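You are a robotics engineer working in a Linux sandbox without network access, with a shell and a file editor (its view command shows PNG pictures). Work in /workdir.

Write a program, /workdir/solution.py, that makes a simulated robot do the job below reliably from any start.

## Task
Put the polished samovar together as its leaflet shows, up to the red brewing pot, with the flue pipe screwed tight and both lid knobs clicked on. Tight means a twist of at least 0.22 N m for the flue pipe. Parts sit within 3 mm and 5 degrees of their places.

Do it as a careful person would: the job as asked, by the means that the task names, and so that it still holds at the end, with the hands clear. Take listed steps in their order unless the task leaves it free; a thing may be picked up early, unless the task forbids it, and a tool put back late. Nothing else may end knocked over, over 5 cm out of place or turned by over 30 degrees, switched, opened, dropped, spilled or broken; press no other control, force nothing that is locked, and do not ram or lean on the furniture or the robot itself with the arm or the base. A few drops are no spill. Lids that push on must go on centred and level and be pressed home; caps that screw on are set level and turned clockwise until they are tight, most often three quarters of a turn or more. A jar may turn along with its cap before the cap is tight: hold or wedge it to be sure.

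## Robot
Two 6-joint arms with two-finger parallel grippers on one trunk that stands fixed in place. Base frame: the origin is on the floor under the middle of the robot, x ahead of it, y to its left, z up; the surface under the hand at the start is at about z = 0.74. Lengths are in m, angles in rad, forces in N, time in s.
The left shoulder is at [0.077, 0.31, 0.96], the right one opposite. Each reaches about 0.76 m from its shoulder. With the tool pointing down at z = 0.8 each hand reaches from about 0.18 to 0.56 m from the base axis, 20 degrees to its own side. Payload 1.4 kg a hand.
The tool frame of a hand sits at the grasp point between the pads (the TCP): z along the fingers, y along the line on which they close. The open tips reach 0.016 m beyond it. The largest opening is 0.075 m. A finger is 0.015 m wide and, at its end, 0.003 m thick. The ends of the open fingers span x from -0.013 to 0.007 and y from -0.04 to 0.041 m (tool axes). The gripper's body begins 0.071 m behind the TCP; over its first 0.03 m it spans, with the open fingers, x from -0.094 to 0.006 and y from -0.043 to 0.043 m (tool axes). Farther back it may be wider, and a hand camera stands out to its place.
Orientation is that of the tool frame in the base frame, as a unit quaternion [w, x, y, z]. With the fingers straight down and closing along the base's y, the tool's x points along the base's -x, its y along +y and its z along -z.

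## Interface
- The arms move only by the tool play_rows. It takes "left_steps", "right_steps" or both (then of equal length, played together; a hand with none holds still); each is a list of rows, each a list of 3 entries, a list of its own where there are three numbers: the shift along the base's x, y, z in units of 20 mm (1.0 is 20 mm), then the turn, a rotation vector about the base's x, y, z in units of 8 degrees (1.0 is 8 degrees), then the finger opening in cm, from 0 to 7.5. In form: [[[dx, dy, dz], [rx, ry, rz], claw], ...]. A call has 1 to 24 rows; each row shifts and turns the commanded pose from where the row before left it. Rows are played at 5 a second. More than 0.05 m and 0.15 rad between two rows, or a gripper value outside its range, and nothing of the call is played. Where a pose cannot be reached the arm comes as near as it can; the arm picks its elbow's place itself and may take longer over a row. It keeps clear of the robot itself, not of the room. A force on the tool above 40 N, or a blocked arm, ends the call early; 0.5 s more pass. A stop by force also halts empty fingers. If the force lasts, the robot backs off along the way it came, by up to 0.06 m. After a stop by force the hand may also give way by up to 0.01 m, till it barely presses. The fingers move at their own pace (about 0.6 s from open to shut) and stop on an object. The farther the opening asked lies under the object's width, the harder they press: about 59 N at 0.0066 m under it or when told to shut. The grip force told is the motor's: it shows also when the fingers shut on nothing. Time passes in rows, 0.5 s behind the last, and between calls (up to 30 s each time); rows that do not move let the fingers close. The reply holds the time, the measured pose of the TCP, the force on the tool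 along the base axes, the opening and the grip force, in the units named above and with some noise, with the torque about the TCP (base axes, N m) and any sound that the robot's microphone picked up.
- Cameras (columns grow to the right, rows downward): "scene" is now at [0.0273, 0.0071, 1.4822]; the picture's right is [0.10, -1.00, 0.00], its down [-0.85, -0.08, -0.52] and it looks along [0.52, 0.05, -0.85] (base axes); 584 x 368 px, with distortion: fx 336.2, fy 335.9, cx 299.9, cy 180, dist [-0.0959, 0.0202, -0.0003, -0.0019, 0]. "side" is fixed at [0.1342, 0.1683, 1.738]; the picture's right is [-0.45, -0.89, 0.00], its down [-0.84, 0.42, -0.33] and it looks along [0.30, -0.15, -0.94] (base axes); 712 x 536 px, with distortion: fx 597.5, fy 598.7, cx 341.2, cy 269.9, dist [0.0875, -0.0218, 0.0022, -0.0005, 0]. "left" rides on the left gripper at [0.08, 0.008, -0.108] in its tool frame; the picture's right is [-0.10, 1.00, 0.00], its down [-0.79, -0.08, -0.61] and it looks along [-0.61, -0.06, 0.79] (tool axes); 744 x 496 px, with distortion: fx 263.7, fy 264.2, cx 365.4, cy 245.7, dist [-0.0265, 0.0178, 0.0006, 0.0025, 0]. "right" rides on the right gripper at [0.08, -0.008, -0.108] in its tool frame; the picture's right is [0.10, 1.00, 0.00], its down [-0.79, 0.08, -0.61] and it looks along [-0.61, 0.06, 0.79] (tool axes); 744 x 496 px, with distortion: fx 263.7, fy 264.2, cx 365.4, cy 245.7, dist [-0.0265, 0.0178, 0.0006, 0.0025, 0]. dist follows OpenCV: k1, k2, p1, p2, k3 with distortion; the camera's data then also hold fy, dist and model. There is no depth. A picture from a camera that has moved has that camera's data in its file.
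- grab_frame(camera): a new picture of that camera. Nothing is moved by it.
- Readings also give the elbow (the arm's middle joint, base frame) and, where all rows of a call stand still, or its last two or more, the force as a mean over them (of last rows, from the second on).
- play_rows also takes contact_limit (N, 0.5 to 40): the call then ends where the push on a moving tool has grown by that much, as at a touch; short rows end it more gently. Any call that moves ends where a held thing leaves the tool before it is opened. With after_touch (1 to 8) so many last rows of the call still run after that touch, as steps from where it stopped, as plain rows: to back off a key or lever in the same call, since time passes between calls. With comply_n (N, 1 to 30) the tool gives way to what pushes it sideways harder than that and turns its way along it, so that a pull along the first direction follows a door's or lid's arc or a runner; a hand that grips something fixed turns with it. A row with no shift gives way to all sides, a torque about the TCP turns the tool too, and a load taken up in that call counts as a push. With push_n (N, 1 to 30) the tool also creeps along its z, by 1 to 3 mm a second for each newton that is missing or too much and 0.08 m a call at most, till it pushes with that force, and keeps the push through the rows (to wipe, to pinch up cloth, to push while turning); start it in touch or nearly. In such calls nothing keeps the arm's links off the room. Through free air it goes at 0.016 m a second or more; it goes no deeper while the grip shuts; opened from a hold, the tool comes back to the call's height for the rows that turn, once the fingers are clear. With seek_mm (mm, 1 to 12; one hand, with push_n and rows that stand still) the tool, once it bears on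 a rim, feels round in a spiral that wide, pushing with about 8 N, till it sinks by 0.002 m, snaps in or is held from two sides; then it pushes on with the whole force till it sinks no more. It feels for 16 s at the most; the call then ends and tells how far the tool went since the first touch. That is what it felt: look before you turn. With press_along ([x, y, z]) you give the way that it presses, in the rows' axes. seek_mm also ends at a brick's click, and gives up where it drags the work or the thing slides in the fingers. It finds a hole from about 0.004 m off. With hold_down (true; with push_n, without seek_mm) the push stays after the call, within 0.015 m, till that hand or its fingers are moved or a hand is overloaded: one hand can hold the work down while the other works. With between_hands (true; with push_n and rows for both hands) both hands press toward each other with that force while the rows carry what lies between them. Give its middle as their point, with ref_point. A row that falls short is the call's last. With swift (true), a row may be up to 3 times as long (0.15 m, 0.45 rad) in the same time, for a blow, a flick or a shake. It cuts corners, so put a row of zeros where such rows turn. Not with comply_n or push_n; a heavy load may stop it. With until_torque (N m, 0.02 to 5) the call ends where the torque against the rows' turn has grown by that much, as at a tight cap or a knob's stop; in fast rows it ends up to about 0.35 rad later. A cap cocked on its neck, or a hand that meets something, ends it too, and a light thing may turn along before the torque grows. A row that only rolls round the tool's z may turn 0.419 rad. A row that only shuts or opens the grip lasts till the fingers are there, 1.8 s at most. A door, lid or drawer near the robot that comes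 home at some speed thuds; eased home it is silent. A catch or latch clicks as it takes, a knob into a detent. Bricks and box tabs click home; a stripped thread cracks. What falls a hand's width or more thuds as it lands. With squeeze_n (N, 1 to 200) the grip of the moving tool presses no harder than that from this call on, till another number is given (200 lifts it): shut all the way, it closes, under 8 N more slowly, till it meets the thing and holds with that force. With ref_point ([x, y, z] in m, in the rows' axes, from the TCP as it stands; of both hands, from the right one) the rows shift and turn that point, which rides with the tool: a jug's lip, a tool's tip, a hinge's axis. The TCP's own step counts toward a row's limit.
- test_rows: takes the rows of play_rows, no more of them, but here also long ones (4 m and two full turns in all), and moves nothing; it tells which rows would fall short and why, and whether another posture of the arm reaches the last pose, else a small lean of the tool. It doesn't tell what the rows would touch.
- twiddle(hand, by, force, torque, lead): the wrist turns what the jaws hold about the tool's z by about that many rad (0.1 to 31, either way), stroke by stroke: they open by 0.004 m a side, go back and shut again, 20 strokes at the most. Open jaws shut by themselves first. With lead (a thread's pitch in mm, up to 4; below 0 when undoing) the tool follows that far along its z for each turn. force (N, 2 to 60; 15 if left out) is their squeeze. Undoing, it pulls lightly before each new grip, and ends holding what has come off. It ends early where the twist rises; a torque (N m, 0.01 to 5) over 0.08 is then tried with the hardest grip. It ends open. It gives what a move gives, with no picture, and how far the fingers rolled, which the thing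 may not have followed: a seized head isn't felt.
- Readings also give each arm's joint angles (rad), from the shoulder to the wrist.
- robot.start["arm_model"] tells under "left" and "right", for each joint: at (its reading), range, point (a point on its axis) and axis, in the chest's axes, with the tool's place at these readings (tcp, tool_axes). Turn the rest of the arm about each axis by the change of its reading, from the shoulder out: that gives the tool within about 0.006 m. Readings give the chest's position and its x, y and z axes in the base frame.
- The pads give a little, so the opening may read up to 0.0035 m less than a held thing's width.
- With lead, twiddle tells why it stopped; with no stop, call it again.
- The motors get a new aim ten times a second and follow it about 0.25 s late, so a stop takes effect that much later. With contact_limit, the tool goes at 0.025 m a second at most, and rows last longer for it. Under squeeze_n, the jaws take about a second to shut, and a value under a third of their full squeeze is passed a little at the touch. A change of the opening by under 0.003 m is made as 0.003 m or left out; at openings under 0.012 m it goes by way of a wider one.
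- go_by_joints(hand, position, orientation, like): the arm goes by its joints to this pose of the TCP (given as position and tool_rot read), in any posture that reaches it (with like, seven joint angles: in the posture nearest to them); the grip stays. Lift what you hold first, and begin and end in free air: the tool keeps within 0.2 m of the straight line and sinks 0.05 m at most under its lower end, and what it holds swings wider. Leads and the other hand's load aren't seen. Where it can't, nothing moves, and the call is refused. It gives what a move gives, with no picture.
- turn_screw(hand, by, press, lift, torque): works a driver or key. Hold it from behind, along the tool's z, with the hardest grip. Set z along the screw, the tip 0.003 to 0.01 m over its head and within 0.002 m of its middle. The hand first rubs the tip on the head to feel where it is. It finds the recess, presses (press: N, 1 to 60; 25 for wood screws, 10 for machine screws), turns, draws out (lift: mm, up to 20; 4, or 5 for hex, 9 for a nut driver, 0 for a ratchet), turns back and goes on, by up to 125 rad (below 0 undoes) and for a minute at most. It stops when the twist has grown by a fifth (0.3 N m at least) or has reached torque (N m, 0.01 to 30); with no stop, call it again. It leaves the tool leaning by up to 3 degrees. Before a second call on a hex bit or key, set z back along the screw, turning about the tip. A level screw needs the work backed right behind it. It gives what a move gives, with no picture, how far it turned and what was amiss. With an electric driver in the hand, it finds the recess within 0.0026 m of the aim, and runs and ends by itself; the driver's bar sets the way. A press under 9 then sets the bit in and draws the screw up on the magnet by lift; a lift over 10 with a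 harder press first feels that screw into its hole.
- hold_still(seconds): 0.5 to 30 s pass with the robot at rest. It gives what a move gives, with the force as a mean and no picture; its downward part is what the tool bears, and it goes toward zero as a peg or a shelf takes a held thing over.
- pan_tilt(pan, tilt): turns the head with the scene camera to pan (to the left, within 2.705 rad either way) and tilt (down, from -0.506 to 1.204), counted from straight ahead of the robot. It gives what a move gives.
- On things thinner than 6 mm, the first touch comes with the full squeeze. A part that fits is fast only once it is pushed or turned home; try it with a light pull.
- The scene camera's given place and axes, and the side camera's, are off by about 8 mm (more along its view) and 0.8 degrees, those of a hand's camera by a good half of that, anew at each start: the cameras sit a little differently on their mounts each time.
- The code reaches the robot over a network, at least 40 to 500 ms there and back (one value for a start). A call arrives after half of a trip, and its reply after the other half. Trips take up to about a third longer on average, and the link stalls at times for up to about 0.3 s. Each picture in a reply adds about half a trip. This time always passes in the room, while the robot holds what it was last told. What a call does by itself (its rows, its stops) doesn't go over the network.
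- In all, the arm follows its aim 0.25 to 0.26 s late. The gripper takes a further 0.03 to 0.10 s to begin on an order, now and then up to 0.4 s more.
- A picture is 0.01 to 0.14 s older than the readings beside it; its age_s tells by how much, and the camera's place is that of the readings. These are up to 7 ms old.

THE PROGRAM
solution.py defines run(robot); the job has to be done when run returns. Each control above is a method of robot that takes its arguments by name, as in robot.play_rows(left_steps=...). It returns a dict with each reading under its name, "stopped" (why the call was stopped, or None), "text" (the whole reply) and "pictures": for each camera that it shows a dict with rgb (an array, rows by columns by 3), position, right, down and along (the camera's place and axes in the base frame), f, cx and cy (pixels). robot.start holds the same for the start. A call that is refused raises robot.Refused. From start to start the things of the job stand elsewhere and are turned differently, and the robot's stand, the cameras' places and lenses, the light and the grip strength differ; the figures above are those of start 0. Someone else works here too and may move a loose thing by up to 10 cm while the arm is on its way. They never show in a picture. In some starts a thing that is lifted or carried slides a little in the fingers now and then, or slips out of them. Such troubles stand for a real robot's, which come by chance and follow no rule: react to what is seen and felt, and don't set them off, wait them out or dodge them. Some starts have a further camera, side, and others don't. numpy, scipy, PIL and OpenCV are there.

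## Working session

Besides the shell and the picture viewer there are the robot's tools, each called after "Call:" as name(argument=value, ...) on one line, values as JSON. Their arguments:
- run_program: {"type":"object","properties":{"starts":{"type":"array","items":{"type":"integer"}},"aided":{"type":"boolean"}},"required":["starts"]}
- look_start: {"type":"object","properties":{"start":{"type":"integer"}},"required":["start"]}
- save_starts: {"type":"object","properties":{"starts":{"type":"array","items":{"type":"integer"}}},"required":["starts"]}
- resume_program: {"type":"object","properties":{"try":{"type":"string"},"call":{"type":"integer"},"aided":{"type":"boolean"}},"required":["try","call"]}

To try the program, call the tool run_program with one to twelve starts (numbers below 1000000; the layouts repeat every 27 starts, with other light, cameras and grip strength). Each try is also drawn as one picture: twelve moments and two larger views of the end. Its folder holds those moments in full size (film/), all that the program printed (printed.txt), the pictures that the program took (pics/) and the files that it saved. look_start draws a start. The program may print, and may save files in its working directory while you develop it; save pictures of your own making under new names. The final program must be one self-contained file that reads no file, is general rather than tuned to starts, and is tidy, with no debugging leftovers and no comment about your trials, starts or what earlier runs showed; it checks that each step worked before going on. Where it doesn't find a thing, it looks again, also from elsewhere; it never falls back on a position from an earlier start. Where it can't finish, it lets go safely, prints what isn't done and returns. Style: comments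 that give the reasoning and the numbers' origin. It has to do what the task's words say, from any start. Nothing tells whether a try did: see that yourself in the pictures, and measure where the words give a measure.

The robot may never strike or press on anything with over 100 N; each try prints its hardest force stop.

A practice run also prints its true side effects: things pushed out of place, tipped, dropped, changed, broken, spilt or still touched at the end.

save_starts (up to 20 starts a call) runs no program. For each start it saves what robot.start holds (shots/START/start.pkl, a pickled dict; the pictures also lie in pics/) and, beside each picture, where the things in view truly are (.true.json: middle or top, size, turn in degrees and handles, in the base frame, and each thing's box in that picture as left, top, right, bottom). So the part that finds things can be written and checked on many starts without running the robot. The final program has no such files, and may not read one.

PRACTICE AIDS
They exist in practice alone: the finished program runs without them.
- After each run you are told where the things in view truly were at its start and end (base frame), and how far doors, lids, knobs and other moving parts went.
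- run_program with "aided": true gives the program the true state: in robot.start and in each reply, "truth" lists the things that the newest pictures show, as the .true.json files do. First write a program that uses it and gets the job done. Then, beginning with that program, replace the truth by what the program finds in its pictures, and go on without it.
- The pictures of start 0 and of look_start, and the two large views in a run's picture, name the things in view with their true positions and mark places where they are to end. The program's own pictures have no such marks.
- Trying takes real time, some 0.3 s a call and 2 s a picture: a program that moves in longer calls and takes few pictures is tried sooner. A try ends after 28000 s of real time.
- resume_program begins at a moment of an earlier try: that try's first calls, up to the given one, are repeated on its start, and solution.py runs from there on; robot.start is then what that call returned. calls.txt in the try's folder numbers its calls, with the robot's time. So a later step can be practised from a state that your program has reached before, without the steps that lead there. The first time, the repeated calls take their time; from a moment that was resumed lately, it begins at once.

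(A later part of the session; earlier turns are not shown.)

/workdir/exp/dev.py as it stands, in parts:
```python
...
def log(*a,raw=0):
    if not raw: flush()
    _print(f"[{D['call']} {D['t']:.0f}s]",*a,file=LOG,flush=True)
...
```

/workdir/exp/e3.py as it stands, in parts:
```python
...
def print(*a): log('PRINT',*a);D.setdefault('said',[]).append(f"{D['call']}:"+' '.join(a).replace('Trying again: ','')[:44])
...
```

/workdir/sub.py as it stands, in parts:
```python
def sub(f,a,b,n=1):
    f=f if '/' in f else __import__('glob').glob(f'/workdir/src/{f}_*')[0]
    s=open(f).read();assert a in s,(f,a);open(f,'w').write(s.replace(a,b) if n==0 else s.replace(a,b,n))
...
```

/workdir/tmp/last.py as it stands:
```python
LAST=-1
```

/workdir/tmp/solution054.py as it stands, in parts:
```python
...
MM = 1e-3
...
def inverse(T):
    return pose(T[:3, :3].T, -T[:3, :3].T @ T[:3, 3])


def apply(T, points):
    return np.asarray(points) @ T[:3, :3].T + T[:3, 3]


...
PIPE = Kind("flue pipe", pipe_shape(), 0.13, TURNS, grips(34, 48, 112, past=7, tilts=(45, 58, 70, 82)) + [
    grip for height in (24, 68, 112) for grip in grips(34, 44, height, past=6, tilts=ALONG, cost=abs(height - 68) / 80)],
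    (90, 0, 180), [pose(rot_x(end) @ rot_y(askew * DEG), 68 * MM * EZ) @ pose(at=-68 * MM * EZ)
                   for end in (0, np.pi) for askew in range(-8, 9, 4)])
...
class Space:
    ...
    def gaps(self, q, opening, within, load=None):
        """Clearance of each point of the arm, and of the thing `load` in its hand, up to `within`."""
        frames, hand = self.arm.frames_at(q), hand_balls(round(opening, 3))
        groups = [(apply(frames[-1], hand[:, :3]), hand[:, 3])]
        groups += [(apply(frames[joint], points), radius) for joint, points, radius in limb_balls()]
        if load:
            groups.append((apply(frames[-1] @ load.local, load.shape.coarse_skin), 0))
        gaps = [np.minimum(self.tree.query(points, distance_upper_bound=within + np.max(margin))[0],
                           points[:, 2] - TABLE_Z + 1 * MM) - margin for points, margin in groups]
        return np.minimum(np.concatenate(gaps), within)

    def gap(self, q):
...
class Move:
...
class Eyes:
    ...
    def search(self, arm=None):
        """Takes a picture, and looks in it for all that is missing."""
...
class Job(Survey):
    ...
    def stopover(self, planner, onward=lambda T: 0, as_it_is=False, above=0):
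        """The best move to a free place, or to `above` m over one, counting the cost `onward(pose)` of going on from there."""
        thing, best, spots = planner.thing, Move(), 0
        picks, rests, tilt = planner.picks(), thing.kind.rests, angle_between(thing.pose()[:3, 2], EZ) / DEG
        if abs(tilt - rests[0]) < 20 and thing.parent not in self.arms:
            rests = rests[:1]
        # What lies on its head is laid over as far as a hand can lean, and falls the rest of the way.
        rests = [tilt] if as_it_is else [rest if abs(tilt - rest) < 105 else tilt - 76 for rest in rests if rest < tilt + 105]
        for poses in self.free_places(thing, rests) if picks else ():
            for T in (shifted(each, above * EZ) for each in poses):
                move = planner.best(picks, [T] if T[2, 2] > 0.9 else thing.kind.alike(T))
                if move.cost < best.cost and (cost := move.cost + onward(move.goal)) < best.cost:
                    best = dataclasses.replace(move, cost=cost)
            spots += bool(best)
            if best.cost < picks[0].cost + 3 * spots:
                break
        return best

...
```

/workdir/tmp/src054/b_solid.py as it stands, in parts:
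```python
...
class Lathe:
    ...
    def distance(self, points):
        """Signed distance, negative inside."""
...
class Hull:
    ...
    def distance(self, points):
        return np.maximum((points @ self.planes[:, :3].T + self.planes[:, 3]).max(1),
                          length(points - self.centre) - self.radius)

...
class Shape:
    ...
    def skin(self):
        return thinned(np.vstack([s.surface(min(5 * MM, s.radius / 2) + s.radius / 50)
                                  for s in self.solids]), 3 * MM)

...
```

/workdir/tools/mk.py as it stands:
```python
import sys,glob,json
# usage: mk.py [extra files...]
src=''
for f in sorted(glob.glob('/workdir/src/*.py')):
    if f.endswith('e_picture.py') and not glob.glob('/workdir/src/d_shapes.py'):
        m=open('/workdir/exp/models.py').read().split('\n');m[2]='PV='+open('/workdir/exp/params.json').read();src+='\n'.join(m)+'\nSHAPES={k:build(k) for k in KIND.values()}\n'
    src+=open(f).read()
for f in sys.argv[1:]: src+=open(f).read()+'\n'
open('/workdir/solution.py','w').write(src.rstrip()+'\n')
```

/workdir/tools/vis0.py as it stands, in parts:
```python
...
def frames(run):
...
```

Call:
resume_program(try="054_start165", call=318)

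```text
start 165: the program ran to its end; ended at 513 s after 3 calls; force stops 0; side effects: none; picture: runs/055_start165/film.png
truly, at the start (base frame, m): samovar foot middle [0.481, 0.178, 0.776], turned 138.0 degrees; vent ring middle [0.337, 0.138, 0.752], turned 67.0 degrees; samovar urn middle [0.371, 0.367, 0.796], turned -13.0 degrees; tap key middle [0.385, 0.067, 0.767], turned -4.0 degrees; samovar handle middle [0.684, 0.186, 0.757], turned -40.0 degrees; samovar handle middle [0.729, 0.147, 0.757], turned -40.0 degrees; samovar lid middle [0.599, 0.081, 0.753], turned -50.0 degrees; samovar crown middle [0.447, 0.023, 0.754], turned -45.0 degrees; red brewing pot middle [0.566, -0.116, 0.769], turned -24.0 degrees; brewing pot lid middle [0.685, 0.007, 0.754], turned 112.0 degrees; flue pipe middle [0.221, 0.24, 0.757], turned -71.0 degrees; lid knob middle [0.542, 0.321, 0.749], turned -94.0 degrees; lid knob middle [0.527, 0.429, 0.749], turned 122.0 degrees; paddle beater middle [0.216, 0.64, 0.809], turned -45.0 degrees; polishing holder middle [0.683, 0.186, 0.753], turned -40.0 degrees
truly, at the end (base frame, m): samovar foot middle [0.373, 0.109, 0.776], turned 119.0 degrees; vent ring middle [0.373, 0.108, 0.782], turned 51.0 degrees; samovar urn middle [0.349, 0.123, 0.843], turned -120.0 degrees; tap key middle [0.373, 0.216, 0.747], turned 76.0 degrees; samovar handle middle [0.684, 0.186, 0.757], turned -40.0 degrees; samovar handle middle [0.729, 0.147, 0.757], turned -40.0 degrees; samovar lid middle [0.599, 0.081, 0.753], turned -50.0 degrees; samovar crown middle [0.339, 0.515, 0.754], turned 15.0 degrees; red brewing pot middle [0.566, -0.116, 0.769], turned -24.0 degrees; brewing pot lid middle [0.685, 0.007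, 0.754], turned 112.0 degrees; flue pipe middle [0.363, 0.298, 0.757], turned -31.0 degrees; lid knob middle [0.542, 0.321, 0.749], turned -94.0 degrees; lid knob middle [0.527, 0.429, 0.749], turned 122.0 degrees; paddle beater middle [0.216, 0.64, 0.809], turned -45.0 degrees; beater holder middle [0.188, 0.668, 0.792], turned -45.0 degrees; paddle beater middle [0.159, 0.697, 0.809], turned -45.0 degrees
start ["right hand out of reach, approached as far as the arm can: row 15 (row 15: the arm can't take that pose from this posture; short by 0.039 m and 0.122 rad)", "right joints allow a turn about the tool's z of: [0.0, 0.0]"] 
 joints [0.881, -0.422, 0.0, 0.784, 0.489, 1.684, -0.031] mine [-2.371 -0.217  0.844 -1.482 -0.031 -3.101] at [0.1713, -0.1965, 1.5759] left [0.3794, 0.4504, 0.8015]
still ["right joints allow a turn about the tool's z of: [0.0, 0.0]"] 
 joints [0.883, -0.422, 0.0, 0.784, 0.489, 1.696, -0.037] mine [-2.3   -0.218  0.847 -1.481 -0.096  3.131] at [0.1728, -0.1983, 1.5757] left [0.3794, 0.4504, 0.8015]
gbj [] 
 joints [0.906, -0.422, 0.0, 0.782, 0.489, 1.719, -0.056] mine [-2.205 -0.217  0.843 -1.472 -0.169  3.065] at [0.1733, -0.1989, 1.576] left [0.3795, 0.4504, 0.8015]
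still ["right joints allow a turn about the tool's z of: [0.0, 0.0]"] 
 joints [0.906, -0.422, 0.0, 0.782, 0.489, 1.719, -0.056] mine [-2.32  -0.214  0.839 -1.479 -0.085  3.142] at [0.1733, -0.1989, 1.576] left [0.3795, 0.4504, 0.8015]
```

```bash
cd /workdir && export OMP_NUM_THREADS=1; python - <<'E'
from sub import *
sub('i','''        return np.minimum(np.concatenate(gaps), within)
''','''        # With the wrist near the first joint's axis, the tool's pose no longer tells that joint's angle.
        gaps.append([(frames[4] - frames[0])[:3, 3] @ frames[0][:3, 0] - 70 * MM])
        return np.minimum(np.concatenate(gaps), within)
''')
sub('m','''        thing, best, spots = planner.thing, Move(), 0
''','''        def crowding(T):
            """A lying pipe may roll some centimetres as it is let go, and knock a neighbour over."""
            return thing.kind is PIPE and T[2, 2] < 0.9 and 3 * sum(
                thing.shape.distance(apply(inverse(T), other.skin()), 45 * MM).min() < 45 * MM
                for other in self.loose if other is not thing)

        thing, best, spots = planner.thing, Move(), 0
''')
sub('m','(cost := move.cost + onward(move.goal))','(cost := move.cost + crowding(T) + onward(move.goal))')
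E
python tools/mk.py exp/dev.py exp/e3.py; grep -n "def distance" -A12 src/b_solid.py
python - <<'E'
import re,glob,numpy as np
Q=[]
for f in glob.glob('/workdir/runs/0[2-5]*/log.txt'):
    for l in open(f):
        m=re.search(r'  way [lr] (\d+) \[([^\]]*)\]',l)
        if m: Q.append([int(m[1])]+[float(x) for x in m[2].split()])
Q=np.array(Q);q=Q[:,1:]
out=.02+.264*np.sin(q[:,1])+.2522*np.sin(q[:,1]+q[:,2]-.24)+.074*np.sin(q[:,1:4].sum(1))
print(len(Q),np.percentile(out,[0,.1,1,5,50]).round(3),(out<.11).sum(),'legs',np.bincount(Q[:,0].astype(int)))
E
(timeout 560 python tools/fake.py "list(range(0,14))" > tmp/f1.txt 2>&1 & timeout 560 python tools/fake.py "list(range(14,27))" > tmp/f2.txt 2>&1; wait); cat tmp/f1.txt tmp/f2.txt | sed -E "s/'askew[^']*'//" | awk '{p="";for(i=6;i<=NF;i++) if($i~/^pipe/) p=p" "$i; n=index($0,"["); print $1,$3,$5,NF-6,p,substr($0,n,150)}'
```

```text
49:    def distance(self, points):
50-        """Signed distance, negative inside."""
51-        p = apply(self.back, points)
52-        (r0, z0), (dr, dz) = self.corner[self.real].T, self.side[self.real].T
53-        r, z = np.hypot(p[:, 0], p[:, 1])[:, None] - r0, p[:, 2:] - z0
54-        s = np.clip((r * dr + z * dz) / (dr * dr + dz * dz), 0, 1)
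55-        crossed = ((z >= 0) != (z >= dz)) & (r < dr * z / (dz + 1e-12))
56-        return np.hypot(r - s * dr, z - s * dz).min(1) * (1 - 2 * (crossed.sum(1) % 2))
57-
58-    def edges(self, eye, spacing):
59-        """Points and directions of the outlines and creases that face the eye."""
60-        o = apply(self.back, eye)
61-        reach, toward = np.hypot(o[0], o[1]) + 1e-9, bearing(o)
--
120:    def distance(self, points):
121-        return np.maximum((points @ self.planes[:, :3].T + self.planes[:, 3]).max(1),
122-                          length(points - self.centre) - self.radius)
123-
124-    def edges(self, eye, spacing):
125-        one, other = self.one @ np.append(eye, 1) > 0, self.other @ np.append(eye, 1) > 0
126-        sharp = (self.one * self.other)[:, :3].sum(1) < CREASE
127-        counts = (length(self.side) / spacing + 0.5).astype(int) * ((one != other) | one & sharp)
128-        seam = np.repeat(np.arange(len(counts)), counts)
129-        steps = (np.arange(len(seam)) - (counts.cumsum() - counts)[seam] + 0.5) / counts[seam]
130-        return self.start[seam] + steps[:, None] * self.side[seam], unit(self.side[seam])
131-
132-    def surface(self, spacing):
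--
179:    def distance(self, points, within):
180-        """Signed distance of each point, exact only where it is under `within`."""
181-        out = np.full(len(points), FAR)
182-        for solid in self.solids:
183-            near = np.flatnonzero(length(points - solid.centre) < solid.radius + within)
184-            if len(near):
185-                out[near] = np.minimum(out[near], solid.distance(points[near]))
186-        return out
187-
188-    def edges(self, eye, spacing):
189-        points, ways = zip(*(s.edges(eye, spacing) for s in self.exact))
190-        return np.vstack(points), np.vstack(ways)
191-
14981 [0.1   0.167 0.208 0.262 0.338] 1 legs [   0 9665 4029 1221   57    9]
0 26 811 16  pipe:l4 pipe:l2 pipe:l1 []
1 27 852 16  pipe:l1 pipe:l2 pipe:l2 pipe:l1 []
2 25 853 17  pipe:l3 pipe:l2 pipe:l1 []
3 30 1005 19  pipe:l5 pipe:l2 pipe:l1 []
4 25 842 15  pipe:l7 pipe:l1 []
5 31 976 18  pipe:l0 pipe:l2 pipe:l1 []
6 27 857 17  pipe:l1 pipe:l1 []
7 29 910 17  pipe:l7 pipe:l1 []
8 21 739 14  pipe:l2 pipe:l1 []
9 27 832 16  pipe:l5 pipe:l2 pipe:l1 []
10 33 1009 19  pipe:l5 pipe:l1 []
11 29 890 18  pipe:l5 pipe:l3 pipe:l1 []
12 26 873 16  pipe:l4 pipe:l1 []
13 24 825 16  pipe:l4 pipe:l3 pipe:l1 []
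14 40 975 18  pipe:l4 pipe:l1 []
15 21 813 15  pipe:l3 pipe:l1 []
16 25 883 17  pipe:l3 pipe:l1 []
17 27 946 17  pipe:l3 pipe:l2 pipe:l1 []
18 35 1049 19  pipe:l1 pipe:l2 pipe:l1 []
19 33 871 16  pipe:l3 pipe:l1 []
20 24 826 16  pipe:l1 pipe:l1 []
21 24 832 16  pipe:l4 pipe:l1 []
22 29 921 17  pipe:l4 pipe:l1 []
23 27 925 17  pipe:l5 pipe:l2 pipe:l1 []
24 25 860 16  pipe:l2 pipe:l1 []
25 28 886 17  pipe:l2 pipe:l1 []
26 30 1003 19  pipe:l2 pipe:l1 []
```

```bash
cd /workdir && export OMP_NUM_THREADS=1 && python tools/mk.py && python -m py_compile solution.py && cp solution.py tmp/solution056.py && cp solution.py tmp/keep_solution.py && cp -r src tmp/src056; tail -12 solution.py
```

```text
                    self.park(arm)
                return


def run(robot):
    job = Job(robot)
    try:
        for seat in [None, *SEATS]:
            job.persist(seat)
    except Exception as reason:  # whatever has gone wrong, the hands still have to let go safely
        print(f"Giving up: {reason}. Not fitted: {', '.join(map(str, job.loose))}.")
    job.withdraw()
```

Call:
run_program(starts=[142,143,144,145,146,147,148,149,150,151,152,192])

```text
start 142: the program ran to its end; ended at 1409 s after 889 calls; force stops 0; side effects: none; picture: runs/056_start142/film.png
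truly, at the start (base frame, m): samovar foot middle [0.498, 0.124, 0.776], turned 86.0 degrees; vent ring middle [0.583, 0.382, 0.752], turned 4.0 degrees; samovar urn middle [0.424, 0.389, 0.796], turned -9.0 degrees; tap key middle [0.296, 0.202, 0.767], turned 127.0 degrees; samovar handle middle [0.579, -0.059, 0.757], turned -92.0 degrees; samovar handle middle [0.577, -0.119, 0.757], turned -92.0 degrees; samovar lid middle [0.44, -0.015, 0.753], turned -90.0 degrees; samovar crown middle [0.321, 0.029, 0.754], turned -126.0 degrees; red brewing pot middle [0.394, -0.137, 0.769], turned 0.0 degrees; brewing pot lid middle [0.283, -0.228, 0.754], turned 140.0 degrees; flue pipe middle [0.61, 0.29, 0.757], turned 74.0 degrees; lid knob middle [0.359, 0.115, 0.749], turned 24.0 degrees; lid knob middle [0.323, -0.044, 0.749], turned -18.0 degrees; polishing holder middle [0.579, -0.059, 0.753], turned -92.0 degrees
truly, at the end (base frame, m): samovar foot middle [0.33, 0.069, 0.776], turned 83.0 degrees; vent ring middle [0.33, 0.069, 0.782], turned -63.0 degrees; samovar urn middle [0.312, 0.046, 0.843], turned -37.0 degrees; tap key middle [0.278, 0.0, 0.841], turned -37.0 degrees; samovar handle middle [0.394, 0.02, 0.877], turned -37.0 degrees; samovar handle middle [0.264, 0.118, 0.877], turned -37.0 degrees; samovar lid middle [0.329, 0.069, 0.906], turned -36.0 degrees; samovar crown middle [0.329, 0.069, 0.933], turned -116.0 degrees; red brewing pot middle [0.329, 0.069, 0.97], turned -37.0 degrees; brewing pot lid middle [0.329, 0.069, 1.006], turned 163.0 degrees; flue pipe middle [0.33, 0.069, 0.866], turned 172.0 degrees; lid knob middle [0.364, 0.043, 0.916], turned 25.0 degrees; lid knob middle [0.293, 0.095, 0.916], turned -113.0 degrees; large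 gear middle [0.315, 0.755, 0.764], turned -90.0 degrees; gear cover middle [0.425, 0.72, 0.754], turned -90.0 degrees

start 143: the program ran to its end; ended at 1171 s after 783 calls; force stops 0; side effects: none; picture: runs/056_start143/film.png
truly, at the start (base frame, m): samovar foot middle [0.487, 0.033, 0.776], turned -98.0 degrees; vent ring middle [0.321, 0.168, 0.752], turned -15.0 degrees; samovar urn middle [0.513, 0.348, 0.796], turned 21.0 degrees; tap key middle [0.511, -0.319, 0.767], turned -130.0 degrees; samovar handle middle [0.591, -0.179, 0.757], turned -66.0 degrees; samovar handle middle [0.615, -0.234, 0.757], turned -66.0 degrees; samovar lid middle [0.44, -0.115, 0.753], turned -90.0 degrees; samovar crown middle [0.302, -0.162, 0.754], turned -135.0 degrees; red brewing pot middle [0.297, -0.299, 0.769], turned 170.0 degrees; brewing pot lid middle [0.442, -0.279, 0.754], turned 53.0 degrees; flue pipe middle [0.321, 0.307, 0.757], turned -67.0 degrees; lid knob middle [0.556, 0.192, 0.749], turned -125.0 degrees; lid knob middle [0.466, 0.158, 0.749], turned -24.0 degrees; polishing holder middle [0.591, -0.179, 0.753], turned -66.0 degrees; gear cover middle [0.425, 0.62, 0.754], turned -90.0 degrees; large gear middle [0.315, 0.655, 0.764], turned -90.0 degrees
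truly, at the end (base frame, m): samovar foot middle [0.344, 0.026, 0.776], turned -162.0 degrees; vent ring middle [0.344, 0.026, 0.782], turned -28.0 degrees; samovar urn middle [0.326, 0.005, 0.843], turned -42.0 degrees; tap key middle [0.287, -0.037, 0.841], turned -42.0 degrees; samovar handle middle [0.406, -0.028, 0.877], turned -42.0 degrees; samovar handle middle [0.286, 0.081, 0.877], turned -42.0 degrees; samovar lid middle [0.344, 0.026, 0.906], turned -42.0 degrees; samovar crown middle [0.343, 0.026, 0.933], turned -117.0 degrees; red brewing pot middle [0.343, 0.026, 0.97], turned -43.0 degrees; brewing pot lid middle [0.343, 0.026, 1.006], turned 70.0 degrees; flue pipe middle [0.343, 0.026, 0.866], turned -122.0 degrees; lid knob middle [0.377, -0.003, 0.916], turned -153.0 degrees; lid knob middle [0.311, 0.055, 0.916], turned -52.0 degrees; large gear middle [0.315, 0.655, 0.764], turned -90.0 degrees; gear cover middle [0.425, 0.62, 0.754], turned -90.0 degrees
Trying again: stopped in row 13 (left hand): the held thing left the tool; the commanded pose is now the measured one
Trying again: the lid has been moved

start 144: the program ran to its end; ended at 1074 s after 807 calls; force stops 0; side effects: none; picture: runs/056_start144/film.png
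truly, at the start (base frame, m): samovar foot middle [0.474, 0.072, 0.776], turned -106.0 degrees; vent ring middle [0.334, 0.075, 0.752], turned 43.0 degrees; samovar urn middle [0.461, 0.378, 0.796], turned 165.0 degrees; tap key middle [0.602, -0.265, 0.767], turned -17.0 degrees; samovar handle middle [0.65, -0.122, 0.757], turned -70.0 degrees; samovar handle middle [0.671, -0.178, 0.757], turned -70.0 degrees; samovar lid middle [0.482, -0.094, 0.753], turned -77.0 degrees; samovar crown middle [0.338, -0.078, 0.754], turned 152.0 degrees; red brewing pot middle [0.388, -0.282, 0.769], turned -107.0 degrees; brewing pot lid middle [0.495, -0.33, 0.754], turned 50.0 degrees; flue pipe middle [0.633, 0.113, 0.757], turned 48.0 degrees; lid knob middle [0.375, -0.168, 0.749], turned -143.0 degrees; lid knob middle [0.486, 0.207, 0.749], turned -22.0 degrees; large gear middle [0.365, 0.655, 0.764], turned -90.0 degrees; gear cover middle [0.475, 0.62, 0.754], turned -90.0 degrees; paddle beater middle [0.605, 0.55, 0.809], turned -90.0 degrees
truly, at the end (base frame, m): samovar foot middle [0.346, 0.027, 0.776], turned -102.0 degrees; vent ring middle [0.345, 0.028, 0.782], turned 43.0 degrees; samovar urn middle [0.325, 0.007, 0.843], turned -42.0 degrees; tap key middle [0.288, -0.037, 0.841], turned -43.0 degrees; samovar handle middle [0.404, -0.026, 0.877], turned -42.0 degrees; samovar handle middle [0.284, 0.083, 0.877], turned -42.0 degrees; samovar lid middle [0.345, 0.027, 0.906], turned -42.0 degrees; samovar crown middle [0.345, 0.028, 0.933], turned 155.0 degrees; red brewing pot middle [0.346, 0.028, 0.97], turned -42.0 degrees; brewing pot lid middle [0.346, 0.027, 1.006], turned 98.0 degrees; flue pipe middle [0.346, 0.027, 0.866], turned 7.0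 degrees; lid knob middle [0.378, -0.002, 0.916], turned -171.0 degrees; lid knob middle [0.312, 0.056, 0.916], turned -50.0 degrees; large gear middle [0.365, 0.655, 0.764], turned -90.0 degrees; gear cover middle [0.475, 0.62, 0.754], turned -90.0 degrees

start 145: the program ran to its end; ended at 1589 s after 905 calls; force stops 0; side effects: none; picture: runs/056_start145/film.png
truly, at the start (base frame, m): samovar foot middle [0.588, 0.143, 0.776], turned -67.0 degrees; vent ring middle [0.366, 0.234, 0.752], turned -14.0 degrees; samovar urn middle [0.446, 0.464, 0.796], turned 159.0 degrees; tap key middle [0.525, -0.148, 0.767], turned -155.0 degrees; samovar handle middle [0.659, -0.078, 0.757], turned -88.0 degrees; samovar handle middle [0.661, -0.138, 0.757], turned -88.0 degrees; samovar lid middle [0.49, -0.023, 0.753], turned -91.0 degrees; samovar crown middle [0.316, -0.026, 0.754], turned -10.0 degrees; red brewing pot middle [0.363, -0.157, 0.769], turned -1.0 degrees; brewing pot lid middle [0.434, 0.097, 0.754], turned -92.0 degrees; flue pipe middle [0.622, 0.33, 0.757], turned -83.0 degrees; lid knob middle [0.337, 0.082, 0.749], turned -89.0 degrees; lid knob middle [0.436, 0.21, 0.749], turned 21.0 degrees
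truly, at the end (base frame, m): samovar foot middle [0.346, 0.028, 0.776], turned -106.0 degrees; vent ring middle [0.345, 0.028, 0.782], turned -41.0 degrees; samovar urn middle [0.324, 0.009, 0.843], turned -46.0 degrees; tap key middle [0.283, -0.03, 0.841], turned 134.0 degrees; samovar handle middle [0.401, -0.029, 0.877], turned -46.0 degrees; samovar handle middle [0.289, 0.088, 0.877], turned -46.0 degrees; samovar lid middle [0.346, 0.028, 0.906], turned -46.0 degrees; samovar crown middle [0.346, 0.028, 0.933], turned 34.0 degrees; red brewing pot middle [0.346, 0.028, 0.97], turned -46.0 degrees; brewing pot lid middle [0.347, 0.028, 1.006], turned -172.0 degrees; flue pipe middle [0.346, 0.028, 0.866], turned 104.0 degrees; lid knob middle [0.376, -0.004, 0.916], turned 180.0 degrees; lid knob middle [0.315, 0.06, 0.916], turned -10.0 degrees; large gear middle [0.365, 0.755, 0.764], turned -90.0 degrees
Trying again: the urn is not where it was seen

start 146: the program ran to its end; ended at 1387 s after 893 calls; force stops 0; side effects: none; picture: runs/056_start146/film.png
truly, at the start (base frame, m): samovar foot middle [0.468, 0.195, 0.776], turned 44.0 degrees; vent ring middle [0.621, 0.105, 0.752], turned -8.0 degrees; samovar urn middle [0.529, 0.435, 0.796], turned -163.0 degrees; tap key middle [0.657, 0.037, 0.767], turned -49.0 degrees; samovar handle middle [0.623, -0.1, 0.757], turned -82.0 degrees; samovar handle middle [0.632, -0.16, 0.757], turned -82.0 degrees; samovar lid middle [0.49, -0.147, 0.753], turned -90.0 degrees; samovar crown middle [0.323, 0.208, 0.754], turned -38.0 degrees; red brewing pot middle [0.366, -0.17, 0.769], turned 88.0 degrees; brewing pot lid middle [0.381, 0.022, 0.754], turned 49.0 degrees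; flue pipe middle [0.633, 0.227, 0.757], turned 50.0 degrees; lid knob middle [0.529, 0.083, 0.749], turned 118.0 degrees; lid knob middle [0.32, 0.044, 0.749], turned -41.0 degrees
truly, at the end (base frame, m): samovar foot middle [0.351, 0.03, 0.776], turned -43.0 degrees; vent ring middle [0.351, 0.03, 0.782], turned -5.0 degrees; samovar urn middle [0.331, 0.008, 0.843], turned -43.0 degrees; tap key middle [0.292, -0.034, 0.841], turned 137.0 degrees; samovar handle middle [0.411, -0.024, 0.877], turned -43.0 degrees; samovar handle middle [0.29, 0.084, 0.877], turned -43.0 degrees; samovar lid middle [0.351, 0.03, 0.906], turned -42.0 degrees; samovar crown middle [0.35, 0.03, 0.933], turned -66.0 degrees; red brewing pot middle [0.351, 0.03, 0.97], turned -43.0 degrees; brewing pot lid middle [0.351, 0.029, 1.006], turned 51.0 degrees; flue pipe middle [0.351, 0.03, 0.866], turned -43.0 degrees; lid knob middle [0.318, 0.06, 0.916], turned 105.0 degrees; lid knob middle [0.383, 0.0, 0.916], turned -100.0 degrees; large gear middle [0.365, 0.705, 0.764], turned -90.0 degrees; gear cover middle [0.475, 0.67, 0.754], turned -90.0 degrees

start 147: the program ran to its end; ended at 1230 s after 761 calls; force stops 0; side effects: none; picture: runs/056_start147/film.png
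truly, at the start (base frame, m): samovar foot middle [0.486, 0.072, 0.776], turned -177.0 degrees; vent ring middle [0.336, 0.263, 0.752], turned -146.0 degrees; samovar urn middle [0.561, 0.271, 0.796], turned -111.0 degrees; tap key middle [0.621, -0.154, 0.767], turned -3.0 degrees; samovar handle middle [0.542, -0.291, 0.757], turned -87.0 degrees; samovar handle middle [0.545, -0.351, 0.757], turned -87.0 degrees; samovar lid middle [0.478, -0.094, 0.753], turned -115.0 degrees; samovar crown middle [0.347, -0.045, 0.754], turned -80.0 degrees; red brewing pot middle [0.343, -0.188, 0.769], turned -86.0 degrees; brewing pot lid middle [0.606, -0.087, 0.754], turned -145.0 degrees; flue pipe middle [0.601, 0.066, 0.757], turned 83.0 degrees; lid knob middle [0.297, 0.14, 0.749], turned -160.0 degrees; lid knob middle [0.337, 0.195, 0.749], turned 99.0 degrees; polishing holder middle [0.542, -0.29, 0.753], turned -87.0 degrees
truly, at the end (base frame, m): samovar foot middle [0.348, 0.022, 0.776], turned -161.0 degrees; vent ring middle [0.349, 0.021, 0.782], turned 172.0 degrees; samovar urn middle [0.33, 0.0, 0.843], turned -41.0 degrees; tap key middle [0.292, -0.043, 0.841], turned -39.0 degrees; samovar handle middle [0.408, -0.032, 0.877], turned -41.0 degrees; samovar handle middle [0.287, 0.076, 0.877], turned -41.0 degrees; samovar lid middle [0.348, 0.023, 0.906], turned -41.0 degrees; samovar crown middle [0.349, 0.022, 0.933], turned -76.0 degrees; red brewing pot middle [0.349, 0.022, 0.97], turned -41.0 degrees; brewing pot lid middle [0.349, 0.022, 1.006], turned -111.0 degrees; flue pipe middle [0.348, 0.022, 0.866], turned 140.0 degrees; lid knob middle [0.315, 0.052, 0.916], turned 127.0 degrees; large gear middle [0.365, 0.605, 0.764], turned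 -90.0 degrees; gear cover middle [0.475, 0.57, 0.754], turned -90.0 degrees

start 148: the program ran to its end; ended at 1071 s after 791 calls; force stops 0; side effects: none; picture: runs/056_start148/film.png
truly, at the start (base frame, m): samovar foot middle [0.455, 0.041, 0.776], turned -31.0 degrees; vent ring middle [0.334, 0.179, 0.752], turned -144.0 degrees; samovar urn middle [0.524, 0.298, 0.796], turned -60.0 degrees; tap key middle [0.656, -0.108, 0.767], turned 102.0 degrees; samovar handle middle [0.577, -0.226, 0.757], turned -86.0 degrees; samovar handle middle [0.581, -0.286, 0.757], turned -86.0 degrees; samovar lid middle [0.413, -0.167, 0.753], turned -103.0 degrees; samovar crown middle [0.364, -0.35, 0.754], turned -13.0 degrees; red brewing pot middle [0.589, -0.382, 0.769], turned -7.0 degrees; brewing pot lid middle [0.62, -0.048, 0.754], turned -85.0 degrees; flue pipe middle [0.619, 0.063, 0.757], turned -19.0 degrees; lid knob middle [0.309, -0.206, 0.749], turned 11.0 degrees; lid knob middle [0.34, 0.07, 0.749], turned 147.0 degrees; polishing holder middle [0.576, -0.225, 0.753], turned -86.0 degrees
truly, at the end (base frame, m): samovar foot middle [0.348, 0.03, 0.776], turned -43.0 degrees; vent ring middle [0.349, 0.03, 0.782], turned -159.0 degrees; samovar urn middle [0.329, 0.009, 0.843], turned -46.0 degrees; tap key middle [0.287, -0.03, 0.841], turned 133.0 degrees; samovar handle middle [0.406, -0.029, 0.877], turned -46.0 degrees; samovar handle middle [0.294, 0.089, 0.877], turned -46.0 degrees; samovar lid middle [0.349, 0.029, 0.906], turned -46.0 degrees; samovar crown middle [0.349, 0.029, 0.933], turned 47.0 degrees; red brewing pot middle [0.349, 0.029, 0.97], turned -46.0 degrees; brewing pot lid middle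 [0.348, 0.029, 1.006], turned -70.0 degrees; flue pipe middle [0.348, 0.03, 0.866], turned -25.0 degrees; lid knob middle [0.38, -0.002, 0.916], turned 26.0 degrees; lid knob middle [0.318, 0.061, 0.916], turned 146.0 degrees; large gear middle [0.365, 0.605, 0.764], turned -90.0 degrees; gear cover middle [0.475, 0.57, 0.754], turned -90.0 degrees

start 149: the program ran to its end; ended at 1236 s after 852 calls; force stops 0; side effects: none; picture: runs/056_start149/film.png
truly, at the start (base frame, m): samovar foot middle [0.457, 0.195, 0.776], turned -90.0 degrees; vent ring middle [0.281, 0.394, 0.752], turned 146.0 degrees; samovar urn middle [0.448, 0.4, 0.796], turned 91.0 degrees; tap key middle [0.656, -0.064, 0.767], turned -167.0 degrees; samovar handle middle [0.555, -0.069, 0.757], turned -90.0 degrees; samovar handle middle [0.555, -0.129, 0.757], turned -90.0 degrees; samovar lid middle [0.44, -0.015, 0.753], turned -90.0 degrees; samovar crown middle [0.302, -0.021, 0.754], turned 162.0 degrees; red brewing pot middle [0.282, -0.16, 0.769], turned -43.0 degrees; brewing pot lid middle [0.413, -0.145, 0.754], turned 32.0 degrees; flue pipe middle [0.589, 0.239, 0.757], turned 76.0 degrees; lid knob middle [0.434, 0.099, 0.749], turned -177.0 degrees; lid knob middle [0.324, 0.084, 0.749], turned 172.0 degrees
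truly, at the end (base frame, m): samovar foot middle [0.33, 0.084, 0.776], turned -98.0 degrees; vent ring middle [0.33, 0.083, 0.782], turned 94.0 degrees; samovar urn middle [0.314, 0.06, 0.843], turned -37.0 degrees; tap key middle [0.279, 0.015, 0.841], turned 142.0 degrees; samovar handle middle [0.394, 0.033, 0.877], turned -37.0 degrees; samovar handle middle [0.266, 0.132, 0.877], turned -37.0 degrees; samovar lid middle [0.33, 0.083, 0.906], turned 142.0 degrees; samovar crown middle [0.331, 0.084, 0.933], turned -160.0 degrees; red brewing pot middle [0.331, 0.083, 0.97], turned -37.0 degrees; brewing pot lid middle [0.331, 0.084, 1.006], turned 40.0 degrees; flue pipe middle [0.33, 0.084, 0.866], turned 83.0 degrees; lid knob middle [0.365, 0.056, 0.916], turned -156.0 degrees; lid knob middle [0.296, 0.11, 0.916], turned -179.0 degrees; large gear middle [0.315, 0.755, 0.764], turned -90.0 degrees; gear cover middle [0.425, 0.72, 0.754], turned -90.0 degrees

start 150: the program ran to its end; ended at 1224 s after 807 calls; force stops 0; side effects: none; picture: runs/056_start150/film.png
truly, at the start (base frame, m): samovar foot middle [0.492, 0.221, 0.776], turned -84.0 degrees; vent ring middle [0.352, 0.363, 0.752], turned -68.0 degrees; samovar urn middle [0.534, 0.485, 0.796], turned 138.0 degrees; tap key middle [0.331, 0.225, 0.767], turned 98.0 degrees; samovar handle middle [0.6, 0.011, 0.757], turned -74.0 degrees; samovar handle middle [0.617, -0.046, 0.757], turned -74.0 degrees; samovar lid middle [0.449, 0.016, 0.753], turned 169.0 degrees; samovar crown middle [0.486, -0.184, 0.754], turned -140.0 degrees; red brewing pot middle [0.36, -0.123, 0.769], turned 5.0 degrees; brewing pot lid middle [0.599, -0.19, 0.754], turned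 -114.0 degrees; flue pipe middle [0.643, 0.256, 0.757], turned 113.0 degrees; lid knob middle [0.38, 0.268, 0.749], turned -16.0 degrees; lid knob middle [0.632, 0.16, 0.749], turned 31.0 degrees; polishing holder middle [0.6, 0.012, 0.753], turned -74.0 degrees
truly, at the end (base frame, m): samovar foot middle [0.345, 0.025, 0.776], turned -133.0 degrees; vent ring middle [0.345, 0.025, 0.782], turned -127.0 degrees; samovar urn middle [0.324, 0.045, 0.843], turned -134.0 degrees; tap key middle [0.282, 0.085, 0.841], turned 46.0 degrees; samovar handle middle [0.289, -0.034, 0.877], turned 46.0 degrees; samovar handle middle [0.402, 0.083, 0.877], turned -134.0 degrees; samovar lid middle [0.345, 0.025, 0.906], turned -133.0 degrees; samovar crown middle [0.345, 0.026, 0.933], turned -109.0 degrees; red brewing pot middle [0.345, 0.026, 0.97], turned -134.0 degrees; brewing pot lid middle [0.345, 0.026, 1.006], turned -67.0 degrees; flue pipe middle [0.345, 0.025, 0.866], turned 91.0 degrees; lid knob middle [0.375, 0.057, 0.916], turned -14.0 degrees; lid knob middle [0.315, -0.007, 0.916], turned 62.0 degrees; large gear middle [0.365, 0.805, 0.764], turned -90.0 degrees

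start 151: the program ran to its end; ended at 1408 s after 889 calls; force stops 0; side effects: none; picture: runs/056_start151/film.png
truly, at the start (base frame, m): samovar foot middle [0.449, 0.169, 0.776], turned 51.0 degrees; vent ring middle [0.284, 0.232, 0.752], turned -32.0 degrees; samovar urn middle [0.453, 0.482, 0.796], turned -151.0 degrees; tap key middle [0.532, -0.246, 0.767], turned 180.0 degrees; samovar handle middle [0.555, -0.069, 0.757], turned -90.0 degrees; samovar handle middle [0.555, -0.129, 0.757], turned -90.0 degrees; samovar lid middle [0.435, -0.06, 0.753], turned -90.0 degrees; samovar crown middle [0.29, 0.004, 0.754], turned 148.0 degrees; red brewing pot middle [0.329, -0.202, 0.769], turned 174.0 degrees; brewing pot lid middle [0.477, -0.192, 0.754], turned 21.0 degrees; flue pipe middle [0.602, 0.075, 0.757], turned 90.0 degrees; lid knob middle [0.304, 0.163, 0.749], turned 169.0 degrees; lid knob middle [0.582, 0.181, 0.749], turned 170.0 degrees; polishing holder middle [0.555, -0.068, 0.753], turned -90.0 degrees
truly, at the end (base frame, m): samovar foot middle [0.332, 0.031, 0.776], turned 19.0 degrees; vent ring middle [0.331, 0.031, 0.782], turned -133.0 degrees; samovar urn middle [0.313, 0.009, 0.843], turned -41.0 degrees; tap key middle [0.275, -0.034, 0.841], turned 140.0 degrees; samovar handle middle [0.392, -0.022, 0.877], turned -41.0 degrees; samovar handle middle [0.269, 0.083, 0.877], turned -41.0 degrees; samovar lid middle [0.332, 0.031, 0.906], turned -40.0 degrees; samovar crown middle [0.332, 0.032, 0.933], turned 151.0 degrees; red brewing pot middle [0.332, 0.033, 0.97], turned -41.0 degrees; brewing pot lid middle [0.332, 0.032, 1.006], turned 55.0 degrees; flue pipe middle [0.332, 0.031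, 0.866], turned -132.0 degrees; lid knob middle [0.299, 0.059, 0.916], turned 127.0 degrees; lid knob middle [0.366, 0.002, 0.916], turned 144.0 degrees; large gear middle [0.315, 0.755, 0.764], turned -90.0 degrees; gear cover middle [0.425, 0.72, 0.754], turned -90.0 degrees
Trying again: stopped in row 6 (left hand): the held thing left the tool; the commanded pose is now the measured one

start 152: the program ran to its end; ended at 1388 s after 909 calls; force stops 0; side effects: none; picture: runs/056_start152/film.png
truly, at the start (base frame, m): samovar foot middle [0.481, 0.158, 0.776], turned -76.0 degrees; vent ring middle [0.238, 0.313, 0.752], turned 18.0 degrees; samovar urn middle [0.45, 0.482, 0.796], turned 75.0 degrees; tap key middle [0.61, 0.187, 0.767], turned 94.0 degrees; samovar handle middle [0.555, -0.036, 0.757], turned -104.0 degrees; samovar handle middle [0.541, -0.095, 0.757], turned -104.0 degrees; samovar lid middle [0.412, -0.005, 0.753], turned -90.0 degrees; samovar crown middle [0.266, -0.012, 0.754], turned 108.0 degrees; red brewing pot middle [0.335, -0.183, 0.769], turned -134.0 degrees; brewing pot lid middle [0.628, -0.19, 0.754], turned -79.0 degrees; flue pipe middle [0.337, 0.161, 0.757], turned -53.0 degrees; lid knob middle [0.383, 0.319, 0.749], turned -115.0 degrees; lid knob middle [0.583, 0.232, 0.749], turned 2.0 degrees; polishing holder middle [0.556, -0.036, 0.753], turned -104.0 degrees
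truly, at the end (base frame, m): samovar foot middle [0.334, 0.028, 0.776], turned -103.0 degrees; vent ring middle [0.333, 0.028, 0.782], turned 50.0 degrees; samovar urn middle [0.313, 0.008, 0.843], turned -43.0 degrees; tap key middle [0.273, -0.033, 0.841], turned 137.0 degrees; samovar handle middle [0.392, -0.026, 0.877], turned -43.0 degrees; samovar handle middle [0.274, 0.085, 0.877], turned -43.0 degrees; samovar lid middle [0.334, 0.029, 0.906], turned -44.0 degrees; samovar crown middle [0.334, 0.028, 0.933], turned 95.0 degrees; red brewing pot middle [0.334, 0.028, 0.97], turned -44.0 degrees; brewing pot lid middle [0.335, 0.029, 1.006], turned -45.0 degrees; flue pipe middle [0.334, 0.028, 0.866], turned -115.0 degrees; lid knob middle [0.302, 0.059, 0.916], turned -157.0 degrees; lid knob middle [0.366, -0.002, 0.916], turned -41.0 degrees; large gear middle [0.315, 0.755, 0.764], turned -90.0 degrees; gear cover middle [0.425, 0.72, 0.754], turned -90.0 degrees
Trying again: the brewing pot lid is not where it was seen

start 192: the program ran to its end; ended at 1736 s after 981 calls; force stops 0; side effects: none; picture: runs/056_start192/film.png
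truly, at the start (base frame, m): samovar foot middle [0.481, 0.178, 0.776], turned 138.0 degrees; vent ring middle [0.337, 0.138, 0.752], turned 67.0 degrees; samovar urn middle [0.371, 0.367, 0.796], turned -13.0 degrees; tap key middle [0.385, 0.067, 0.767], turned -4.0 degrees; samovar handle middle [0.684, 0.186, 0.757], turned -40.0 degrees; samovar handle middle [0.729, 0.147, 0.757], turned -40.0 degrees; samovar lid middle [0.599, 0.082, 0.753], turned -50.0 degrees; samovar crown middle [0.447, 0.023, 0.754], turned -45.0 degrees; red brewing pot middle [0.566, -0.116, 0.769], turned -24.0 degrees; brewing pot lid middle [0.685, 0.007, 0.754], turned 112.0 degrees; flue pipe middle [0.221, 0.24, 0.757], turned -71.0 degrees; lid knob middle [0.542, 0.322, 0.749], turned -94.0 degrees; lid knob middle [0.527, 0.429, 0.749], turned 122.0 degrees; polishing holder middle [0.683, 0.186, 0.753], turned -40.0 degrees; paddle beater middle [0.216, 0.64, 0.809], turned -45.0 degrees
truly, at the end (base frame, m): samovar foot middle [0.374, 0.101, 0.776], turned 118.0 degrees; vent ring middle [0.374, 0.101, 0.782], turned 65.0 degrees; samovar urn middle [0.35, 0.115, 0.843], turned -122.0 degrees; tap key middle [0.302, 0.146, 0.841], turned 58.0 degrees; samovar handle middle [0.332, 0.031, 0.877], turned -122.0 degrees; samovar handle middle [0.418, 0.168, 0.877], turned -121.0 degrees; samovar lid middle [0.375, 0.101, 0.906], turned -123.0 degrees; samovar crown middle [0.375, 0.1, 0.933], turned -93.0 degrees; red brewing pot middle [0.376, 0.1, 0.97], turned -122.0 degrees; brewing pot lid middle [0.375, 0.101, 1.006], turned 141.0 degrees; flue pipe middle [0.374, 0.101, 0.866], turned 131.0 degrees; lid knob middle [0.398, 0.138, 0.916], turned -51.0 degrees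; lid knob middle [0.351, 0.064, 0.916], turned 14.0 degrees; paddle beater middle [0.216, 0.64, 0.809], turned -45.0 degrees; paddle beater middle [0.159, 0.697, 0.809], turned -45.0 degrees; beater holder middle [0.187, 0.668, 0.792], turned -45.0 degrees
Trying again: the crown has been moved
```

```bash
cd /workdir && export OMP_NUM_THREADS=1; cmp solution.py tmp/solution056.py && cmp solution.py runs/056_start192/solution.py && echo same; cat > tmp/chk.py <<'E'
import numpy as np
# x, y (mm) and yaw of: foot ring key handle handle lid crown pot cap pipe knob knob; urn yaw
R={142:([(330,69,83),(330,69,0),(278,0,-37),(394,20,-37),(264,118,-37),(329,69,-36),(329,69,0),(329,69,-37),(329,69,0),(330,69,0),(364,43,0),(293,95,0)],-37),
143:([(344,26,-162),(344,26,0),(287,-37,-42),(406,-28,-42),(286,81,-42),(344,26,-42),(343,26,0),(343,26,-43),(343,26,0),(343,26,0),(377,-3,0),(311,55,0)],-42),
144:([(346,27,-102),(345,28,0),(288,-37,-43),(404,-26,-42),(284,83,-42),(345,27,-42),(345,28,0),(346,28,-42),(346,27,0),(346,27,0),(378,-2,0),(312,56,0)],-42),
145:([(346,28,-106),(345,28,0),(283,-30,134),(401,-29,-46),(289,88,-46),(346,28,-46),(346,28,0),(346,28,-46),(347,28,0),(346,28,0),(376,-4,0),(315,60,0)],-46),
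146:([(351,30,-43),(351,30,0),(292,-34,137),(411,-24,-43),(290,84,-43),(351,30,-42),(350,30,0),(351,30,-43),(351,29,0),(351,30,0),(318,60,0),(383,0,0)],-43),
147:([(348,22,-161),(349,21,0),(292,-43,-39),(408,-32,-41),(287,76,-41),(348,23,-41),(349,22,0),(349,22,-41),(349,22,0),(348,22,0),(315,52,0)],-41),
148:([(348,30,-43),(349,30,0),(287,-30,133),(406,-29,-46),(294,89,-46),(349,29,-46),(349,29,0),(349,29,-46),(348,29,0),(348,30,0),(380,-2,0),(318,61,0)],-46),
149:([(330,84,-98),(330,83,0),(279,15,142),(394,33,-37),(266,132,-37),(330,83,142),(331,84,0),(331,83,-37),(331,84,0),(330,84,0),(365,56,0),(296,110,0)],-37),
150:([(345,25,-133),(345,25,0),(282,85,46),(289,-34,46),(402,83,-134),(345,25,-133),(345,26,0),(345,26,-134),(345,26,0),(345,25,0),(375,57,0),(315,-7,0)],-134),
151:([(332,31,19),(331,31,0),(275,-34,140),(392,-22,-41),(269,83,-41),(332,31,-40),(332,32,0),(332,33,-41),(332,32,0),(332,31,0),(299,59,0),(366,2,0)],-41),
152:([(334,28,-103),(333,28,0),(273,-33,137),(392,-26,-43),(274,85,-43),(334,29,-44),(334,28,0),(334,28,-44),(335,29,0),(334,28,0),(302,59,0),(366,-2,0)],-43),
192:([(374,101,118),(374,101,0),(302,146,58),(332,31,-122),(418,168,-121),(375,101,-123),(375,100,0),(376,100,-122),(375,101,0),(374,101,0),(398,138,0),(351,64,0)],-122)}
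N='foot ring key handle handle lid crown pot cap pipe knob knob'.split()
at=dict(key=[(0,-86)],handle=[(81,0),(-81,0)],knob=[(44,0),(-44,0)]);fold=dict(foot=60,key=180,handle=180,lid=180,pot=360)
for s,(P,u) in R.items():
    c,n=np.cos(np.radians(u)),np.sin(np.radians(u));M=np.array([[c,n],[-n,c]]);o=np.array(P[0][:2])
    d=[(min(np.hypot(*(M@(p[:2]-o)-a)) for a in at.get(k,[(0,0)])),k) for k,p in zip(N,map(np.array,P))]
    y=[(abs((p[2]-u+fold[k]/2)%fold[k]-fold[k]/2),k) for k,p in zip(N,P) if k in fold]
    print(s,'worst offset %.1f mm (%s)'%max(d),'worst turn %.0f deg (%s)'%max(y))
E
python tmp/chk.py; cat tools/last.py; ls runs/056_start147/pics | grep png | tail -8; grep -c . runs/056_start*/printed.txt
```

```text
same
142 worst offset 1.9 mm (knob) worst turn 1 deg (lid)
143 worst offset 2.3 mm (handle) worst turn 1 deg (pot)
144 worst offset 2.5 mm (handle) worst turn 1 deg (key)
145 worst offset 2.1 mm (key) worst turn 0 deg (pot)
146 worst offset 2.2 mm (handle) worst turn 1 deg (lid)
147 worst offset 1.4 mm (handle) worst turn 2 deg (key)
148 worst offset 2.4 mm (handle) worst turn 3 deg (foot)
149 worst offset 2.4 mm (handle) worst turn 1 deg (lid)
150 worst offset 1.2 mm (key) worst turn 1 deg (lid)
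151 worst offset 2.2 mm (handle) worst turn 1 deg (lid)
152 worst offset 3.0 mm (key) worst turn 1 deg (pot)
192 worst offset 2.2 mm (pot) worst turn 1 deg (lid)
"""last.py RUN START...: the last hand pictures of tries (the watcher's and the worker's)."""
import sys,glob,cv2,numpy as np
rows=[]
for s in sys.argv[2:]:
    d=glob.glob(f'/workdir/runs/{int(sys.argv[1]):03d}_start{s}')[0]
    P=sorted(glob.glob(d+'/pics/*.png'),key=lambda f:int(f.split('/')[-1].split('_')[0]))
    ims=[cv2.imread(f)[::-1,::-1].copy() for f in P[-2:]]
    for im in ims: cv2.putText(im,s,(10,30),0,1,(255,0,255),2)
    rows.append(np.hstack(ims))
cv2.imwrite('/workdir/tmp/a.png',np.vstack(rows))
781_right.png
789_right.png
793_right.png
794_left.png
798_right.png
799_left.png
807_right.png
808_left.png
runs/056_start142/printed.txt:0
runs/056_start143/printed.txt:2
runs/056_start144/printed.txt:0
runs/056_start145/printed.txt:1
runs/056_start146/printed.txt:0
runs/056_start147/printed.txt:0
runs/056_start148/printed.txt:0
runs/056_start149/printed.txt:0
runs/056_start150/printed.txt:0
runs/056_start151/printed.txt:1
runs/056_start152/printed.txt:1
runs/056_start192/printed.txt:1
```

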